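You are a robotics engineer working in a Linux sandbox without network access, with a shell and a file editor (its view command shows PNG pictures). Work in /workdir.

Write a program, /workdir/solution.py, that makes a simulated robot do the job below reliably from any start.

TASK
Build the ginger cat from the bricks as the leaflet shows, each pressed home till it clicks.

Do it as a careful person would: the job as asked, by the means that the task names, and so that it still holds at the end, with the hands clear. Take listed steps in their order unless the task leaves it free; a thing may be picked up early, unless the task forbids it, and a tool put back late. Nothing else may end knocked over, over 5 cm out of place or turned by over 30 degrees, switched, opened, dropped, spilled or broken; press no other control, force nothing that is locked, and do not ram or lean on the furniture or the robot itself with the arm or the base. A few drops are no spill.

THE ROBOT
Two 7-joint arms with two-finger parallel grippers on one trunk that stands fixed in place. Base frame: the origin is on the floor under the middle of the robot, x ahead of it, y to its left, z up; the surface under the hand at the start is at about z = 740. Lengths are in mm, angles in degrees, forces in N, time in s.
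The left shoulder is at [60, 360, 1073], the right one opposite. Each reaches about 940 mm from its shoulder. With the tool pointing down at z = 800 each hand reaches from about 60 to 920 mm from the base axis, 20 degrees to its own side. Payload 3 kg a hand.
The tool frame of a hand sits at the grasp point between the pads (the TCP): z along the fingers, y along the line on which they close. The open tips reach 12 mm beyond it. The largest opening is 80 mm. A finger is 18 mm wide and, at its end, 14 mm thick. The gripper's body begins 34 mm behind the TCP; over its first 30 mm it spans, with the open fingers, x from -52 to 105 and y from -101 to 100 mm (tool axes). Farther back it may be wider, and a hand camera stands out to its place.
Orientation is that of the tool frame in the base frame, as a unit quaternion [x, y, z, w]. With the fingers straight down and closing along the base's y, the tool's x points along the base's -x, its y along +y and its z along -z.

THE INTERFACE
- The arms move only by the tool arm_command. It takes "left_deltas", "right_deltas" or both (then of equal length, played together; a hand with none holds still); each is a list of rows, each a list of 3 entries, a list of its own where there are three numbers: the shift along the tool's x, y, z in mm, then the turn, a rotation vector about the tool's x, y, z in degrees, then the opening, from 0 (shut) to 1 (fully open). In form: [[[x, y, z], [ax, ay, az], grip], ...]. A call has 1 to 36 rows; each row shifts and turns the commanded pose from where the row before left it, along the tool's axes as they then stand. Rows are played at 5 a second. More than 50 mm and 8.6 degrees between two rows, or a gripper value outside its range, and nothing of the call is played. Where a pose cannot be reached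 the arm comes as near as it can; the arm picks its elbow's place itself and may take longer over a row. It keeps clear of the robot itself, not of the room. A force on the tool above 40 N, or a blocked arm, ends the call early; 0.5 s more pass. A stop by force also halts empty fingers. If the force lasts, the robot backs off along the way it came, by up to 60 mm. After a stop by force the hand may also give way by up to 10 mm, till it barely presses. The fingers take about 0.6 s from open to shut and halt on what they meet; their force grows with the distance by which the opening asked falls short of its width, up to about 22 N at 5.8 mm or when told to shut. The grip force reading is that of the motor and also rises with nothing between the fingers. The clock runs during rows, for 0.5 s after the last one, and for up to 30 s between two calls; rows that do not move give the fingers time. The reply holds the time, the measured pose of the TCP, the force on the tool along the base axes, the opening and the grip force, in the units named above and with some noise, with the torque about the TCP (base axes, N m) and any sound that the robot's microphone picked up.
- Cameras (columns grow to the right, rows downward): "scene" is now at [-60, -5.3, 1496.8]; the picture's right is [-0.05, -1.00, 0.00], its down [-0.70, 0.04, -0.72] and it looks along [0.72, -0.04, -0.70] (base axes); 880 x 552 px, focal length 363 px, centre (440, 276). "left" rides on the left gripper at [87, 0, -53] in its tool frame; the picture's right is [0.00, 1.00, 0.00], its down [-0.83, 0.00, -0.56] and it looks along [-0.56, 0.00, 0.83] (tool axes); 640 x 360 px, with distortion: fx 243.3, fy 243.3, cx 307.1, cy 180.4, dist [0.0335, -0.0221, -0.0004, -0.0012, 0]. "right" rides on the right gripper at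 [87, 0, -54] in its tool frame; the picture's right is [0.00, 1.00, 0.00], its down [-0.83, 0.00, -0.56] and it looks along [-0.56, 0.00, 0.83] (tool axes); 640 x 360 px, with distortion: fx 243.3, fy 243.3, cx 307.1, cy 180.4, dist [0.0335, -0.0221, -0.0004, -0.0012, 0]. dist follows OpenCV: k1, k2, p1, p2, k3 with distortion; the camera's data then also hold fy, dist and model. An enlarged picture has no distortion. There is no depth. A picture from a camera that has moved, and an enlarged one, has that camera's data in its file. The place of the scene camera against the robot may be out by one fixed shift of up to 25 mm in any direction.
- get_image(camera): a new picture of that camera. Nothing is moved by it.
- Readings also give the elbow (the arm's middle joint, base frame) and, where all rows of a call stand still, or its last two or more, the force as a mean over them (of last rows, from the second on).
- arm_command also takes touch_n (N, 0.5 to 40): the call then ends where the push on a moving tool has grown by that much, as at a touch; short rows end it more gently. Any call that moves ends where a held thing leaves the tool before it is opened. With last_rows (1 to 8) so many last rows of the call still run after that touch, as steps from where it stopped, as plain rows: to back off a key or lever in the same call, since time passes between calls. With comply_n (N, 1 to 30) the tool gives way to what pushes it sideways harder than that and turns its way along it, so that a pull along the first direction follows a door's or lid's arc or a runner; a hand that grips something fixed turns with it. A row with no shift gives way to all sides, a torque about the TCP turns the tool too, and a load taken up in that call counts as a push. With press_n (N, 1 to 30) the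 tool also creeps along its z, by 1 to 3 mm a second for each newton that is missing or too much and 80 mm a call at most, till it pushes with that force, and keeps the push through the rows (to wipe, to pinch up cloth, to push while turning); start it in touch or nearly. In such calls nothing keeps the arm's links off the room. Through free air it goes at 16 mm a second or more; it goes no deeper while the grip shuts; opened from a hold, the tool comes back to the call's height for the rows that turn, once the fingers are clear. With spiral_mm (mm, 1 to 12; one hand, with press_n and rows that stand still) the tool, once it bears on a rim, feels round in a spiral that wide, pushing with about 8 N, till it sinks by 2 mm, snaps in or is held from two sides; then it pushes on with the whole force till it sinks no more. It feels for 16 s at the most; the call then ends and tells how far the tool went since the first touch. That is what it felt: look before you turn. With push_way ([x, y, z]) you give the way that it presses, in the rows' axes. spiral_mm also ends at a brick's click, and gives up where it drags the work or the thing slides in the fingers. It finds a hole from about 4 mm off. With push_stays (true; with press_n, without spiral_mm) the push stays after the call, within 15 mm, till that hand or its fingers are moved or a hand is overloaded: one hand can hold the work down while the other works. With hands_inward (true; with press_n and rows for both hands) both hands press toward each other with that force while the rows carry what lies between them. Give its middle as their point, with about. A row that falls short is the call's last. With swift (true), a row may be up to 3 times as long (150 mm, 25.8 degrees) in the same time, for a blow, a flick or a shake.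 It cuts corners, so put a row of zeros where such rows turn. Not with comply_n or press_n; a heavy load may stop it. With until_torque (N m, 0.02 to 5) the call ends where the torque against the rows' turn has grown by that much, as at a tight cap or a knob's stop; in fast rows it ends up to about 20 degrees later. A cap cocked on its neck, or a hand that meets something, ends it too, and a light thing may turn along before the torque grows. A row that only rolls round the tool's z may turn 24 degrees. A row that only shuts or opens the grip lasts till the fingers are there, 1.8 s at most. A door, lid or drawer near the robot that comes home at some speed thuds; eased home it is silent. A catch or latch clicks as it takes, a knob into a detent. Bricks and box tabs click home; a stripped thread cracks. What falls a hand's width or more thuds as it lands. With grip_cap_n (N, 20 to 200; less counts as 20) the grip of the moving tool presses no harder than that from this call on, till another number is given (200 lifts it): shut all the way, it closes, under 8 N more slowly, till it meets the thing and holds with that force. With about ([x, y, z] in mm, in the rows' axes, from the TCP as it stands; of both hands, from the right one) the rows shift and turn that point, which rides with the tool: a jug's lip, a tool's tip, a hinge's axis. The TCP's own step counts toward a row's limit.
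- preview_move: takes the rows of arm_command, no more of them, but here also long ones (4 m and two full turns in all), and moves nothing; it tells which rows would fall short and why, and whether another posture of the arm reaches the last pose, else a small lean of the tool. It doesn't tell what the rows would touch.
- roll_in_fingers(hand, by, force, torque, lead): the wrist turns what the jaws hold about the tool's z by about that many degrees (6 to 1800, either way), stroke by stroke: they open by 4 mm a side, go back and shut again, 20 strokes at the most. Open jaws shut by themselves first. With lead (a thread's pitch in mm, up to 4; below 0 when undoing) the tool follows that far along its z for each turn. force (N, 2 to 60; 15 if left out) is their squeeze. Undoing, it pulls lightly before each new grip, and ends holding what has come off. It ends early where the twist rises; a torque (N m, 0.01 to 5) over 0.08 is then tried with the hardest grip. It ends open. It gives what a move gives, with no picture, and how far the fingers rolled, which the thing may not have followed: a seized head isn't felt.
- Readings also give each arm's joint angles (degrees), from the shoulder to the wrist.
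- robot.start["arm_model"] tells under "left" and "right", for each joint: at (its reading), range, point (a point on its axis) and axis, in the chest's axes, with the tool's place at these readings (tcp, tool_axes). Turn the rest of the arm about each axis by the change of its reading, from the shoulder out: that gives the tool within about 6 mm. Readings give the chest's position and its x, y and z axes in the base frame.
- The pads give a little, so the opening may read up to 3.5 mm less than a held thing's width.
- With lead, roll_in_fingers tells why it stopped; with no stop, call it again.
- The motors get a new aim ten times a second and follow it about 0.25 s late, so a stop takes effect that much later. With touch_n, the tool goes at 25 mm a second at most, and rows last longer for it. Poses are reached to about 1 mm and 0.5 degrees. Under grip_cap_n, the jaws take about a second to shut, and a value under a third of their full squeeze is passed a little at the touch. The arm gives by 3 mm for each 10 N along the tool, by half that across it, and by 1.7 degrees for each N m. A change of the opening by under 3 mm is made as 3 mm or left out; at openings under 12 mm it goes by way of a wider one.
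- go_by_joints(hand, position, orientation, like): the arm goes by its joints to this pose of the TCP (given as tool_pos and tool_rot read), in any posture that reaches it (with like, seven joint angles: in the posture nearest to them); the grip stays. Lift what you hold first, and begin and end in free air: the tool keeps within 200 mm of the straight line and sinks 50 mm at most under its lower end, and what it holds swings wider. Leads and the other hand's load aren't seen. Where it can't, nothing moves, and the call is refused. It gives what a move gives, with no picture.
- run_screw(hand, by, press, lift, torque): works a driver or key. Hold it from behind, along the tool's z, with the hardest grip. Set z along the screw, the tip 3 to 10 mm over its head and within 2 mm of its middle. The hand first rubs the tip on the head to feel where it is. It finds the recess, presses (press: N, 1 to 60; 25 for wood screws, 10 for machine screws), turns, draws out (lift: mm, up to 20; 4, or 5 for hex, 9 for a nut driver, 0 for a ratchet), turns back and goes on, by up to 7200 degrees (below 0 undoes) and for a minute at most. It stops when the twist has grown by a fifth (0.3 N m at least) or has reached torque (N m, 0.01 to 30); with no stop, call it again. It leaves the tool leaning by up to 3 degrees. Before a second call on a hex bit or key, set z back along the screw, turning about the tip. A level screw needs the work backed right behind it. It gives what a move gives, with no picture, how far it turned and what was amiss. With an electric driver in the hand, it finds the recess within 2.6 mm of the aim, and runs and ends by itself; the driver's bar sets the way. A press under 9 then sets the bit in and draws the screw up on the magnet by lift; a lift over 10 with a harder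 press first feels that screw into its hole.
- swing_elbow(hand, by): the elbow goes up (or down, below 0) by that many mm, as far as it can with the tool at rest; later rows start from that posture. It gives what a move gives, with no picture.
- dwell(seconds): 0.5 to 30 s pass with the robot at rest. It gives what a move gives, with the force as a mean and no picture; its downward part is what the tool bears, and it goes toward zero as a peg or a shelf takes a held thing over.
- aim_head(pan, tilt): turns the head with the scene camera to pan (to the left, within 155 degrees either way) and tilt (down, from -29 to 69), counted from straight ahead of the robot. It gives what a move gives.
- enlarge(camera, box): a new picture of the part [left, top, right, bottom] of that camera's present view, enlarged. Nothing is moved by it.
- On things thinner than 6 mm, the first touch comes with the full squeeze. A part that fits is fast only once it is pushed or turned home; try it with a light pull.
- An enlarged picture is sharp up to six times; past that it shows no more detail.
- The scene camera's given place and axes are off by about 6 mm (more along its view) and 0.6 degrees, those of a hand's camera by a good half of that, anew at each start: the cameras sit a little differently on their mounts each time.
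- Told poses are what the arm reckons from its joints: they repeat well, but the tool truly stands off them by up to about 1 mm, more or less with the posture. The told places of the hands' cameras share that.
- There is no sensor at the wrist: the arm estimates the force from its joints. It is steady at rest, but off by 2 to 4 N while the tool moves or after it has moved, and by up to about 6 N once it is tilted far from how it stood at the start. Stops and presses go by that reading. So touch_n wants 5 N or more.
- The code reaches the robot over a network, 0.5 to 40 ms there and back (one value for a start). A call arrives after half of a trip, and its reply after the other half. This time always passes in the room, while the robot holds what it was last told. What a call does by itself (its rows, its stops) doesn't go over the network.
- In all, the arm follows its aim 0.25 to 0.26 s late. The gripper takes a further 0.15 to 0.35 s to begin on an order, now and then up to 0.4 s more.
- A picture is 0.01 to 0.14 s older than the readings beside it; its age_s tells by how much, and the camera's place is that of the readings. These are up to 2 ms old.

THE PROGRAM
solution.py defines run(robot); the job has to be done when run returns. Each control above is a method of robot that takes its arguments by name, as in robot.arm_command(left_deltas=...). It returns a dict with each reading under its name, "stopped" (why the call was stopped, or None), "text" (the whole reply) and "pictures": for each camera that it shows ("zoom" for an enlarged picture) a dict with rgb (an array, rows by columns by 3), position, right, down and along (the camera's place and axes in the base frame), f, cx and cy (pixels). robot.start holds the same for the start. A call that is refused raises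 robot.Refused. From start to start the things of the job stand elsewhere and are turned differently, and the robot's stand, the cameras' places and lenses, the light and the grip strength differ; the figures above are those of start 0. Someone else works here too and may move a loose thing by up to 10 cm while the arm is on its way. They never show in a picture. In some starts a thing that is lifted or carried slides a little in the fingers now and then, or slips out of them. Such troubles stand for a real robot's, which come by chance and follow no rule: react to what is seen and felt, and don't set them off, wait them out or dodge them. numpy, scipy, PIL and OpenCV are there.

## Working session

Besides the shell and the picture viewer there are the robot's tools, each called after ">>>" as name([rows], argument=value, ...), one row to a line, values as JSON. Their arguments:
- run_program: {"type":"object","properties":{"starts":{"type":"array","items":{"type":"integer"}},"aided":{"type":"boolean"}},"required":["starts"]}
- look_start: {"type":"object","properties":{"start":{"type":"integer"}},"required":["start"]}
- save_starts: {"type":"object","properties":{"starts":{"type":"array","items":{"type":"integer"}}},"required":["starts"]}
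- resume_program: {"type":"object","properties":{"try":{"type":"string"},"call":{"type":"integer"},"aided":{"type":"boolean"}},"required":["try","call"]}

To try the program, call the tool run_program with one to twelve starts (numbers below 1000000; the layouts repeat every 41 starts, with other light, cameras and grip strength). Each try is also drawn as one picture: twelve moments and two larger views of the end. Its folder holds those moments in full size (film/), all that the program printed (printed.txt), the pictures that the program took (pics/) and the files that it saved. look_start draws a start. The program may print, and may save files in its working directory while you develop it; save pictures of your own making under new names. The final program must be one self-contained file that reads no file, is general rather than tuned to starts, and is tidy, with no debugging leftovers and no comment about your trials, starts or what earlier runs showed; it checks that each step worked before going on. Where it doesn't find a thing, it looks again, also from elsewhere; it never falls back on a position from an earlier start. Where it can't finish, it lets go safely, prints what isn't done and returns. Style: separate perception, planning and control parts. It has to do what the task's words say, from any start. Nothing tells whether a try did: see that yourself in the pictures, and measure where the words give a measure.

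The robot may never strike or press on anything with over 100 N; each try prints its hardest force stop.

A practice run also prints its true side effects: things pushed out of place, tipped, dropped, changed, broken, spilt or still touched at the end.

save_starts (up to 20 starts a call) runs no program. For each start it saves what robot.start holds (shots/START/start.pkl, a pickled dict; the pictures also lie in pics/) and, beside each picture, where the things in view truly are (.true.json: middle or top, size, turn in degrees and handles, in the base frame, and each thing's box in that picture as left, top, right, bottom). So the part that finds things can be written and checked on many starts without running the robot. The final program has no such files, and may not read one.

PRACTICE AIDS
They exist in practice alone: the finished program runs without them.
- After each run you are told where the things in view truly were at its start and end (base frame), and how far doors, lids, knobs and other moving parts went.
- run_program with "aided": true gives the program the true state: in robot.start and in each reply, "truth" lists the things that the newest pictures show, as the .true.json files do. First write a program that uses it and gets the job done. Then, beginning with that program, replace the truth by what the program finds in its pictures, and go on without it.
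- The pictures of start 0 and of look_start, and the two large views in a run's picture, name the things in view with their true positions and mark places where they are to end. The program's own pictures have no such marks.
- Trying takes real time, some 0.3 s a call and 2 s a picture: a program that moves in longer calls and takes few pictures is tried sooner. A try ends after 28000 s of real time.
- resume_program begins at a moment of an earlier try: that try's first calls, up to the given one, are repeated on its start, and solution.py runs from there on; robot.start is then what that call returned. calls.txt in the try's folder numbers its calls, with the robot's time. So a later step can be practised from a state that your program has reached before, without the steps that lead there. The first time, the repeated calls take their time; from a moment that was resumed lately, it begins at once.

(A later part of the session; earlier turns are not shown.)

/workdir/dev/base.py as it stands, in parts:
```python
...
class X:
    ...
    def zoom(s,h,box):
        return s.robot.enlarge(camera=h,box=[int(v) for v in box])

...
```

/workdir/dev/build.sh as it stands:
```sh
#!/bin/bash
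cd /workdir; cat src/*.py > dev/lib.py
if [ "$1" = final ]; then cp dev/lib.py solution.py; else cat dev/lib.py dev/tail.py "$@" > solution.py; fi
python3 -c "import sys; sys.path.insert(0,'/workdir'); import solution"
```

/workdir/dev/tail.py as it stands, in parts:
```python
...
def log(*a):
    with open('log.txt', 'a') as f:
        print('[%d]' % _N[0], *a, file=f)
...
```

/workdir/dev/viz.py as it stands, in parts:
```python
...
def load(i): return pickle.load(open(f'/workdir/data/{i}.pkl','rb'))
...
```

```bash
cd /workdir && grep -v "      err" runs/016_start41/log.txt | sed -E 's/ +/ /g' | awk '/advance 5/{p=1} p' | cut -c1-200 | head -75
```

```text
[173] CHECKPOINT advance 5
[173] add <white 2x2 brick [ 712.28 -401.49 740. 87.23 0. -0. ] 0.80> 5
[174] cmd r 12 t347 [ 711.8 -399.3 828.9 87.73 -0.08 -0.08] F [0.9, 0.4, 0.0] o 44.9 0.1 
[175] look_at_piece -> <white 2x2 brick [ 711.96 -401.96 740. 86.91 -0. 0. ] 0.85>
[175] take <white 2x2 brick [ 711.96 -401.96 740. 86.91 -0. 0. ] 0.85> <grasp right [ 711.96 -401.96 758.9 86.91 -0. 0. ] open 44 cost 0.7>
[176] cmd r 5 t349 [ 711.4 -400.8 798.6 87.25 -0.17 -0.16] F [-0.4, 1.0, -1.8] o 44.9 0.0 
[177] cmd r 10 t352 [ 711.5 -400.9 758.8 87.25 -0.08 -0.08] F [-0.2, 0.8, 1.1] o 44.9 0.0 {'touch_n': 9.0} 
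[178] cmd r 3 t353 [ 711.5 -401. 758.9 87.25 -0.08 -0.08] F [-0.1, 0.76, 1.18] o 31.0 21.0 
[179] cmd r 5 t354 [ 711.6 -400.8 794.3 87.25 -0.08 -0.08] F [0.4, 1.1, -0.4] o 31.0 21.8 
[180] read_hold -> <fit [-0.48 0.63 19.56 0.01 0.28 0.05] sup 0.81 shown 0.93>
[181] cmd r 15 t358 [ 765.5 -146.2 862.2 87.25 -0.25 -0.4 ] F [2.2, -0.2, -2.2] o 31.0 21.0 
[182] read_hold -> <fit [-0.28 0.68 19.49 0.09 0.06 0.11] sup 0.83 shown 0.93>
[182] seat hold [-0.28 0.68 19.49 0.09 0.06 0.11] base moved [ 0.39 -0.03 0.01 -0.16 -0.12 0.03] rel [-1.74 -1.32 39.03 0.29 0.04 0.13]
[183] cmd r 9 t361 [ 765.7 -146.6 832.4 87.25 -0.17 -0.48] F [-0.8, 1.5, 0.5] o 31.0 21.1 {'touch_n': 9.0} 
[184] read_hold -> <fit [-0.24 0.62 19.42 0.04 0.15 0.08] sup 0.84 shown 0.93>
[184] seat hold [-0.24 0.62 19.42 0.04 0.15 0.08] base moved [-0.17 0.07 -0.08 0.01 0.04 0.03] rel [-1.58 -1.13 9.51 0.33 0.09 0.15]
[185] cmd r 4 t362 [ 767.6 -148. 829.9 86.68 -0.25 -0.4 ] F [0.3, 1.6, 1.0] o 31.0 21.2 
[186] cmd r 31 t369 [ 768.1 -148.6 825.6 86.92 -0.49 0.01] F [-0.5, 1.3, 4.4] o 31.0 21.0 
[186] press step5 white 2x2 brick [-0.24 0.62 19.42 0.04 0.15 0.08] 14.6
[187] cmd r 9 t371 [ 768.4 -148.3 822.8 87. -0.41 -0.23] F [-1.86, -0.77, 12.01] o 31.0 20.5 click
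[188] cmd r 5 t373 [ 768. -148.2 822.9 87. -0.41 -0.07] F [-0.3, 1.1, 2.2] o 31.0 21.0 
[189] read_hold -> <fit [-0.34 0.63 19.46 0. 0.27 0.1 ] sup 0.81 shown 0.93>
[189] seat hold [-0.34 0.63 19.46 0. 0.27 0.1 ] base moved [ 0.72 1.06 0.06 -0.02 0.07 -0.06] rel [-0.9 0.11 -0.26 -0.02 -0.07 0.07]
[190] cmd r 3 t374 [ 768.1 -148.2 822.8 87. -0.41 -0.07] F [-0.21, 1.09, 1.84] o 41.1 0.1 
[191] cmd r 5 t376 [ 767.5 -148.8 867.6 87. -0.41 -0.07] F [0.7, 0.9, -0.7] o 41.1 0.1 
[191] CHECKPOINT advance 6
[191] add <brown 2x2 brick [ 755.2 -243.98 740. 1.82 0. -0. ] 0.76> 6
[192] cmd r 7 t378 [ 753.8 -242.5 828.3 92.11 -0.24 0.08] F [1.0, 1.5, -0.1] o 44.1 0.1 
[193] look_at_piece -> <brown 2x2 brick [ 754.77 -244.29 740. 2.46 -0. -0. ] 0.82>
[193] take <brown 2x2 brick [ 754.77 -244.29 740. 2.46 -0. -0. ] 0.82> <grasp right [ 754.77 -244.29 758.9 92.46 -0. 0. ] open 44 cost 0.8>
[194] cmd r 5 t380 [ 754.1 -242.2 798.5 92.59 -0.24 0.08] F [-1.3, 1.2, 0.5] o 44.1 0.1 
[195] cmd r 11 t382 [ 753.6 -242.7 758.8 92.59 -0.24 0.08] F [0.5, -0.3, 0.0] o 44.1 0.0 {'touch_n': 9.0} 
[196] cmd r 3 t384 [ 753.6 -242.8 758.9 92.59 -0.24 0.08] F [0.55, -0.28, -0.05] o 31.0 20.6 
[197] cmd r 5 t385 [ 753.6 -242.4 794.7 92.59 -0.08 0.08] F [0.8, -1.1, -1.8] o 31.0 21.0 
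[198] read_hold -> <fit [ 0.02 0.56 19.71 0.02 0.32 -0.14] sup 0.77 shown 0.93>
[199] cmd r 11 t388 [ 768.8 -111.7 862.4 87.25 -0.49 -0.31] F [0.4, -1.9, 0.8] o 31.0 20.7 
[200] read_hold -> <fit [ 0.08 0.59 19.76 -0.03 0.16 -0.14] sup 0.76 shown 0.93>
[200] seat hold [ 0.08 0.59 19.76 -0.03 0.16 -0.14] base moved [-0.1 0.26 -0.2 0.03 -0.11 0.03] rel [-4.52 -1.29 39.47 0.35 -0.14 0.33]
[201] cmd r 10 t391 [ 769.1 -112.9 832.2 87.25 -0.49 -0.31] F [0.7, 1.2, -0.3] o 31.0 20.8 {'touch_n': 9.0} 
[202] read_hold -> <fit [ 0.96 0.65 19.26 0.08 -0.01 -0.1 ] sup 0.72 shown 0.80>
[202] seat hold [ 0.96 0.65 19.26 0.08 -0.01 -0.1 ] base moved [-0.41 -0.21 -0.09 -0.01 0.01 -0.01] rel [-2.23 -0.84 9.84 0.29 -0.33 0.21]
[203] cmd r 4 t392 [ 770.9 -114.4 828.6 87.25 -0.48 0.17] F [0.0, 0.2, -1.1] o 31.0 20.9 
[204] cmd r 31 t399 [ 770.7 -115.5 825.7 86.68 -0.48 0.18] F [-1.3, 0.8, 3.3] o 31.0 20.6 
[204] press step6 brown 2x2 brick [ 0.96 0.65 19.26 0.08 -0.01 -0.1 ] 14.6
[205] cmd r 10 t402 [ 771.4 -115.2 822.8 86.68 -0.4 0.09] F [-2.3, 0.9, 11.63] o 31.0 21.2 click
[206] cmd r 5 t403 [ 771.3 -115.3 822.8 86.68 -0.4 0.09] F [-0.9, 2.1, 2.3] o 31.0 21.0 
[207] read_hold -> <fit [ 0.91 0.61 19.27 0.04 -0.07 -0.13] sup 0.65 shown 0.66>
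[207] seat hold [ 0.91 0.61 19.27 0.04 -0.07 -0.13] base moved [-0.47 1.4 0.03 -0.01 -0.1 -0.31] rel [ 0.25 -0.01 0.3 -0.02 -0.21 0.07]
[208] cmd r 3 t405 [ 770.8 -115.4 821.8 86.68 -0.4 0.09] F [0.01, 1.35, 0.75] o 42.1 0.1 
[209] cmd r 5 t406 [ 770.5 -114.9 867.1 86.68 -0.4 0.09] F [-0.3, 1.2, -0.6] o 42.1 0.1 
[209] CHECKPOINT advance 7
[209] add <orange 2x3 brick [613.81 -18.25 740. 80.7 0. -0. ] 0.82> 7
[210] cmd r 9 t409 [610. -25.6 828.4 81.24 -0.01 -0.16] F [0.8, 2.3, 1.6] o 45.1 0.1 
[211] look_at_piece -> <orange 2x3 brick [613.94 -18.53 740. 80.59 -0. 0. ] 0.84>
[211] take <orange 2x3 brick [613.94 -18.53 740. 80.59 -0. 0. ] 0.84> <grasp right [612.63 -26.43 758.9 80.59 -0. 0. ] open 44 cost 0.5>
[212] cmd r 5 t411 [610.2 -25.9 797.7 81.24 -0.01 -0.16] F [0.0, 0.2, 0.5] o 45.1 0.1 
[213] cmd r 10 t413 [609.8 -25.3 758.2 81.24 -0.09 -0.07] F [0.3, 1.3, -1.2] o 45.1 0.0 {'touch_n': 9.0} 
[214] cmd r 3 t415 [609.8 -25.3 758.2 80.76 -0.01 -0.16] F [0.65, 0.95, -0.68] o 31.0 20.8 
[215] cmd r 5 t416 [610.1 -26. 794.1 80.76 -0.01 -0.16] F [0.9, 2.1, -1.4] o 31.0 21.0 
[216] read_hold -> <fit [-8.64 0.56 19.06 -0.11 0.18 -0.11] sup 0.81 shown 0.95>
[217] cmd r 12 t419 [771.7 -79.1 861. 86.76 -0.65 0.02] F [1.1, 0.7, -0.9] o 31.0 21.4 
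[218] read_hold -> <fit [-8.64 0.55 19.14 -0.07 -0.1 -0.23] sup 0.81 shown 0.95>
[218] seat hold [-8.64 0.55 19.14 -0.07 -0.1 -0.23] base moved [ 0.65 -0.63 0.62 -0.01 0.11 0. ] rel [-5.75 -1.15 38.29 0.22 -0.65 0.19]
[219] cmd r 9 t422 [771.3 -81.9 831.9 86.76 -0.16 0. ] F [0.3, 1.1, -0.1] o 31.0 21.1 {'touch_n': 9.0} 
[220] read_hold -> <fit [-8.59 0.54 19.13 -0.06 0.08 -0.18] sup 0.80 shown 0.86>
[220] seat hold [-8.59 0.54 19.13 -0.06 0.08 -0.18] base moved [-0.2 0.24 -0.09 -0.01 0. -0.02] rel [-3.21 -1.44 9.33 0.18 0.05 0.2 ]
[221] cmd r 4 t423 [773.5 -83.9 828.9 86.35 -0.16 0.01] F [1.5, 0.5, 0.9] o 31.0 21.3 
[222] cmd r 31 t430 [773.4 -85.3 825.5 86.27 -0.71 0.59] F [0.5, 1.2, 1.2] o 31.0 21.3 
[222] press step7 orange 2x3 brick [-8.59 0.54 19.13 -0.06 0.08 -0.18] 14.6
[223] cmd r 11 t433 [774.1 -85.1 822.4 86.19 -0.48 0.18] F [-2.23, -0.58, 13.38] o 31.0 20.8 click
[224] cmd r 5 t434 [773.4 -85.2 822.6 86.27 -0.39 0.42] F [0.2, 2.0, 1.3] o 31.0 21.2 
[225] read_hold -> <fit [-8.65 0.58 19.1 0.09 0.11 -0.15] sup 0.80 shown 0.73>
[225] seat hold [-8.65 0.58 19.1 0.09 0.11 -0.15] base moved [ 1.11 0.18 0.28 -0.2 -0.02 -0.26] rel [-1.04 0.05 -0.42 -0.07 -0.2 -0.16]
[226] cmd r 3 t436 [773.4 -85.1 822.5 86.27 -0.39 0.42] F [0.12, 2.38, 0.34] o 41.1 0.0 
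[227] cmd r 5 t437 [773.3 -85. 867.1 86.27 -0.47 0.5 ] F [0.9, -1.7, 0.0] o 41.1 0.1 
```

View /workdir/runs/017_start12/pics/004_zoom.png

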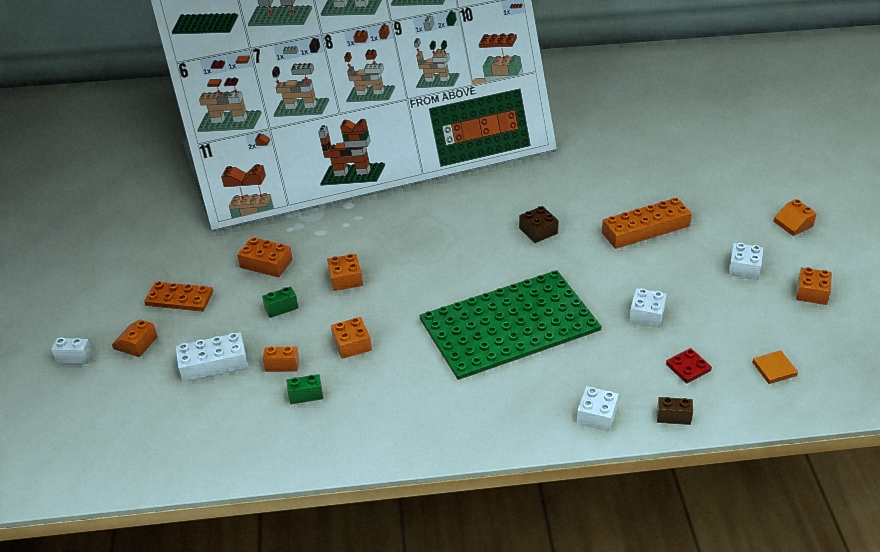

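```bash
cd /workdir/dev && ./build.sh final; cat > t17.py <<'E'
from viz import *
import glob
for d in sorted(glob.glob('/workdir/runs/017*'))+sorted(glob.glob('/workdir/runs/006*')):
    out=[]
    fs=sorted(glob.glob(d+'/pics/*zoom.png'))
    for f in [fs[0]]+fs[1:2]+fs[7:8]:
        rgb=np.array(Image.open(f).convert('RGB')).astype(np.float32)
        logs=np.log(cv2.GaussianBlur(rgb,(0,0),1.2)+6); t=np.dstack([logs[...,0]-logs[...,1],logs[...,2]-logs[...,1],logs[...,0]])
        m=(np.abs(t[...,0])<0.4)&(np.abs(t[...,1]+0.15)<0.45)&(rgb.max(2)>60)
        out.append(np.median(t[m],axis=0))
    print(d[14:],*out)
for i in range(20):
    s=pickle.load(open(f'/workdir/shots/{i}/start.pkl','rb')); out=[]
    for c in ('scene','left','right'):
        rgb=s['pictures'][c]['rgb'].astype(np.float32)
        if c=='scene': rgb=rgb[200:300,300:600]
        logs=np.log(cv2.GaussianBlur(rgb,(0,0),1.2)+6); t=np.dstack([logs[...,0]-logs[...,1],logs[...,2]-logs[...,1],logs[...,0]])
        m=(np.abs(t[...,0])<0.4)&(np.abs(t[...,1]+0.15)<0.45)&(rgb.max(2)>60)
        out.append(np.median(t[m],axis=0))
    print(i,*out)
E
python3 t17.py
```

```text
017_start11 [ 0.08 -0.24  5.16] [ 0.06 -0.18  5.12] [ 0.08 -0.19  5.17]
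017_start12 [-0.16 -0.03  4.97]
017_start13 [ 0.07 -0.2   5.13] [ 0.08 -0.21  5.04] [ 0.07 -0.18  5.14]
017_start14 [ 0.08 -0.21  5.13] [ 0.12 -0.25  5.24] [ 0.11 -0.24  5.17]
017_start15 [-0.03 -0.18  5.16] [ 0.06 -0.23  5.04] [ 0.05 -0.22  5.16]
017_start6 [ 0.09 -0.22  5.21] [ 0.11 -0.22  5.15] [ 0.09 -0.18  5.23]
017_start8 [ 0.12 -0.3   4.87] [ 0.13 -0.32  4.95] [ 0.04 -0.26  4.89]
017_start9 [ 0.08 -0.22  5.14] [ 0.25 -0.36  5.19] [ 0.06 -0.21  5.09]
006_start0 [ 0.04 -0.16  5.19] [ 0.04 -0.16  5.21] [ 0.05 -0.23  5.08]
006_start1 [ 0.08 -0.22  5.1 ] [ 0.07 -0.21  5.16] [ 0.13 -0.27  4.95]
006_start10 [ 0.13 -0.27  5.15] [ 0.13 -0.27  5.1 ] [ 0.12 -0.26  5.04]
006_start2 [ 0.1  -0.27  5.09] [ 0.09 -0.26  5.14] [ 0.12 -0.28  4.94]
006_start3 [ 0.07 -0.2   5.01] [ 0.06 -0.18  5.09] [ 0.1  -0.23  4.95]
006_start4 [ 0.04 -0.16  5.07] [ 0.04 -0.15  5.14] [ 0.08 -0.17  5.04]
006_start5 [ 0.06 -0.22  5.12] [ 0.06 -0.22  5.14] [ 0.12 -0.28  5.07]
006_start7 [ 0.08 -0.26  5.12] [ 0.08 -0.25  5.15] [ 0.06 -0.26  4.93]
0 [ 0.04 -0.18  5.11] [ 0.05 -0.19  4.94] [ 0.04 -0.18  5.29]
1 [ 0.07 -0.2   5.08] [ 0.08 -0.21  4.91] [ 0.12 -0.22  5.21]
2 [ 0.1  -0.26  5.09] [ 0.1  -0.28  4.81] [ 0.1  -0.24  5.18]
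3 [ 0.06 -0.17  5.05] [ 0.09 -0.22  4.78] [ 0.1  -0.22  5.03]
4 [ 0.05 -0.17  4.94] [ 0.06 -0.2   4.97] [ 0.07 -0.16  5.09]
5 [ 0.04 -0.16  5.07] [ 0.03 -0.22  4.86] [ 0.09 -0.23  5.16]
6 [ 0.1  -0.22  5.19] [ 0.1  -0.2   4.95] [ 0.1  -0.21  5.14]
7 [ 0.08 -0.26  5.13] [ 0.07 -0.24  4.86] [ 0.04 -0.21  5.07]
8 [ 0.13 -0.34  4.73] [ 0.07 -0.33  4.66] [ 0.13 -0.31  5.11]
9 [ 0.08 -0.24  5.14] [ 0.09 -0.24  4.98] [ 0.24 -0.34  5.3 ]
10 [ 0.13 -0.26  5.16] [ 0.14 -0.31  5.06] [ 0.12 -0.24  5.14]
11 [ 0.09 -0.25  5.07] [ 0.08 -0.2   4.9 ] [ 0.06 -0.18  5.05]
12 [-0.15 -0.05  4.89] [ 0.04 -0.16  4.85] [ 0.06 -0.17  5.1 ]
13 [ 0.08 -0.2   5.09] [ 0.07 -0.21  4.86] [ 0.07 -0.19  5.03]
14 [ 0.09 -0.22  5.05] [ 0.11 -0.25  4.85] [ 0.11 -0.23  5.24]
15 [-0.02 -0.19  5.07] [ 0.05 -0.24  4.99] [ 0.04 -0.2   5.07]
16 [ 0.1  -0.19  5.1 ] [ 0.09 -0.24  4.88] [ 0.06 -0.19  5.06]
17 [ 0.07 -0.18  5.  ] [ 0.07 -0.19  5.02] [ 0.05 -0.18  5.17]
18 [ 0.07 -0.2   5.09] [ 0.06 -0.21  4.97] [ 0.03 -0.19  5.09]
19 [ 0.14 -0.28  5.12] [ 0.09 -0.25  4.81] [ 0.1  -0.24  5.12]
```

```bash
cd /workdir/dev && python3 - <<'E'
import pickle,numpy as np
s=pickle.load(open('/workdir/shots/0/start.pkl','rb'))
m=s['arm_model']['right']
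print(type(m), m.keys() if hasattr(m,'keys') else len(m))
print(m)
E
grep -l arm_model *.py; grep -rn "fall short\|fell short" /workdir/runs/*/printed.txt /workdir/runs/*/log.txt | head -5 | cut -c1-400
```

```text
<class 'dict'> dict_keys(['at', 'range', 'point', 'axis', 'slides', 'tcp', 'tool_axes'])
{'at': [8.41, 15.82, 4.8, 111.92, -1.65, 52.3, 14.06], 'range': [[-164.0, 164.0], [-99.0, 99.0], [-164.0, 164.0], [6.0, 174.0], [-164.0, 164.0], [-33.0, 179.0], [-209.0, 119.0]], 'point': [[60.0, -360.0, 0.0], [60.0, -360.0, 0.0], [145.2, -347.4, 304.0], [222.5, -329.0, 281.6], [566.8, -245.4, 112.1], [566.8, -245.4, 112.1], [652.2, -224.0, 5.2]], 'axis': [[0.0, 0.0, 1.0], [-0.1462, 0.9893, 0.0], [0.2698, 0.0399, 0.9621], [-0.2254, 0.974, 0.0228], [0.7678, 0.192, -0.6113], [-0.2426, 0.9701, 0.0], [0.0003, 0.0001, -1.0]], 'slides': [False, False, False, False, False, False, False], 'tcp': [652.2, -224.0, -94.8], 'tool_axes': [[-1.0, 0.0004, -0.0003], [0.0004, 1.0, 0.0001], [0.0003, 0.0001, -1.0]]}
base.py
t9.py
/workdir/runs/003_start0/printed.txt:5:[865, -340, 760] right hand would fall short: row 10 (row 10: the arm is stretched; short by 7.0 mm and 0.0 degrees; no clear posture reaches the last pose from here; it does with the tool turned by [0.0, -30.0, 0.0] degrees about the base axes)
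/workdir/runs/003_start0/printed.txt:6:[880, -340, 760] right hand would fall short: row 11 (row 11: the arm is stretched; short by 24.0 mm and 0.0 degrees; no clear posture reaches the last pose from here; it does with the tool turned by [0.0, -30.0, 0.0] degrees about the base axes)
/workdir/runs/003_start1/printed.txt:5:[865, -340, 760] right hand would fall short: row 11 (row 11: the arm is stretched; short by 7.0 mm and 0.0 degrees; no clear posture reaches the last pose from here; it does with the tool turned by [0.0, -30.0, 0.0] degrees about the base axes)
/workdir/runs/003_start1/printed.txt:6:[880, -340, 760] right hand would fall short: row 11 (row 11: the arm is stretched; short by 22.0 mm and 0.0 degrees; no clear posture reaches the last pose from here; it does with the tool turned by [0.0, -30.0, 0.0] degrees about the base axes)
/workdir/runs/003_start2/printed.txt:5:[865, -340, 760] right hand would fall short: row 10 (row 10: the arm is stretched; short by 6.0 mm and 0.0 degrees; no clear posture reaches the last pose from here; it does with the tool turned by [0.0, -30.0, 0.0] degrees about the base axes)
```

```bash
cd /workdir && grep -v "      err" runs/016_start41/log.txt | sed -E 's/ +/ /g' | tail -22 | cut -c1-330; echo; cat runs/0*/log.txt | grep -oE "^    <.*[0-9]\.[0-9]+>" | awk '{print $NF}' | tr -d '>' | sort -n | awk '{a[NR]=$1} END{print NR, a[1],a[2],a[3],a[5],a[10],a[int(NR/2)]}'; cat runs/0*/log.txt | grep "look_at_piece" | awk '{print $NF}' | tr -d '>' | sort -n | awk '{a[NR]=$1} END{print NR, a[1],a[2],a[3],a[5],a[10],a[int(NR/2)]}'; cat dev/t9.py | head -30
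```

```text
 ~~~~~~~~~^^
 File "solution.py", line 1410, in work
 self.advance()
 ~~~~~~~~~~~~^^
 File "solution.py", line 1510, in _adv
 checkpoint(self, 'advance %d' % self.table.built); return _advance(self)
 ~~~~~~~~^^^^^^
 File "solution.py", line 1398, in advance
 self.add(min(ready, key=lambda piece: gap(piece.pose, self.table.base)), index)
 ~~~~~~~~^^^^^^^^^^^^^^^^^^^^^^^^^^^^^^^^^^^^^^^^^^^^^^^^^^^^^^^^^^^^^^^^^^^^^^^
 File "solution.py", line 1461, in w
 r = fn(self, *a, **k)
 File "solution.py", line 1384, in add
 clicked = self.seat(step, self.come_to_seat(step, self.take(piece, grasp)))
 ~~~~~~~~~~~~~~~~~^^^^^^^^^^^^^^^^^^^^^^^^^^^^^^^
 File "solution.py", line 1337, in come_to_seat
 self.travel("right", self.over_seat(step, hold, 40, 3), step.kind, hold)
 ~~~~~~~~~~~^^^^^^^^^^^^^^^^^^^^^^^^^^^^^^^^^^^^^^^^^^^^^^^^^^^^^^^^^^^^^
 File "solution.py", line 1221, in travel
 raise Trouble("the {} arm was stopped: {}".format(side, arm.stopped))
<run_path>.Trouble: the right arm was stopped: stopped in row 12 (right hand): the held thing left the tool; the commanded pose is now the measured one


297 0.62 0.63 0.64 0.67 0.68 0.76
35 None None 0.80 0.81 0.83 0.83
from viz import *
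import glob
for s in range(20):
    T=json.load(open(glob.glob(f'../shots/{s}/**/*scene*.true.json',recursive=True)[0]))
    T=T if isinstance(T,list) else [v for v in T.values() if isinstance(v,list)][0]
    t=[t for t in T if 'base plate' in t['name']]
    if not t: print(s,'no plate'); continue
    t=t[0]; P=level_pose(*t['centre'][:2],740,t['yaw'])
    R=lambda p,sh=-360: np.hypot(p[0]-60,p[1]-sh)
    out=[round(R((P@STEPS[i].seat)[:3,3])) for i in (0,1,11,19)]
    far=sorted([(round(min(R(q['centre']),R(q['centre'],360))),q['name'][:18],q['centre'][:2]) for q in T if q is not t])[-2:]
    print(s,t['centre'][:2],t['yaw'],out,'nleft',sum(R(q['centre'])>780 for q in T),far)
S=pickle.load(open('../shots/0/start.pkl','rb')); print(S['arm_model']['right'])
```

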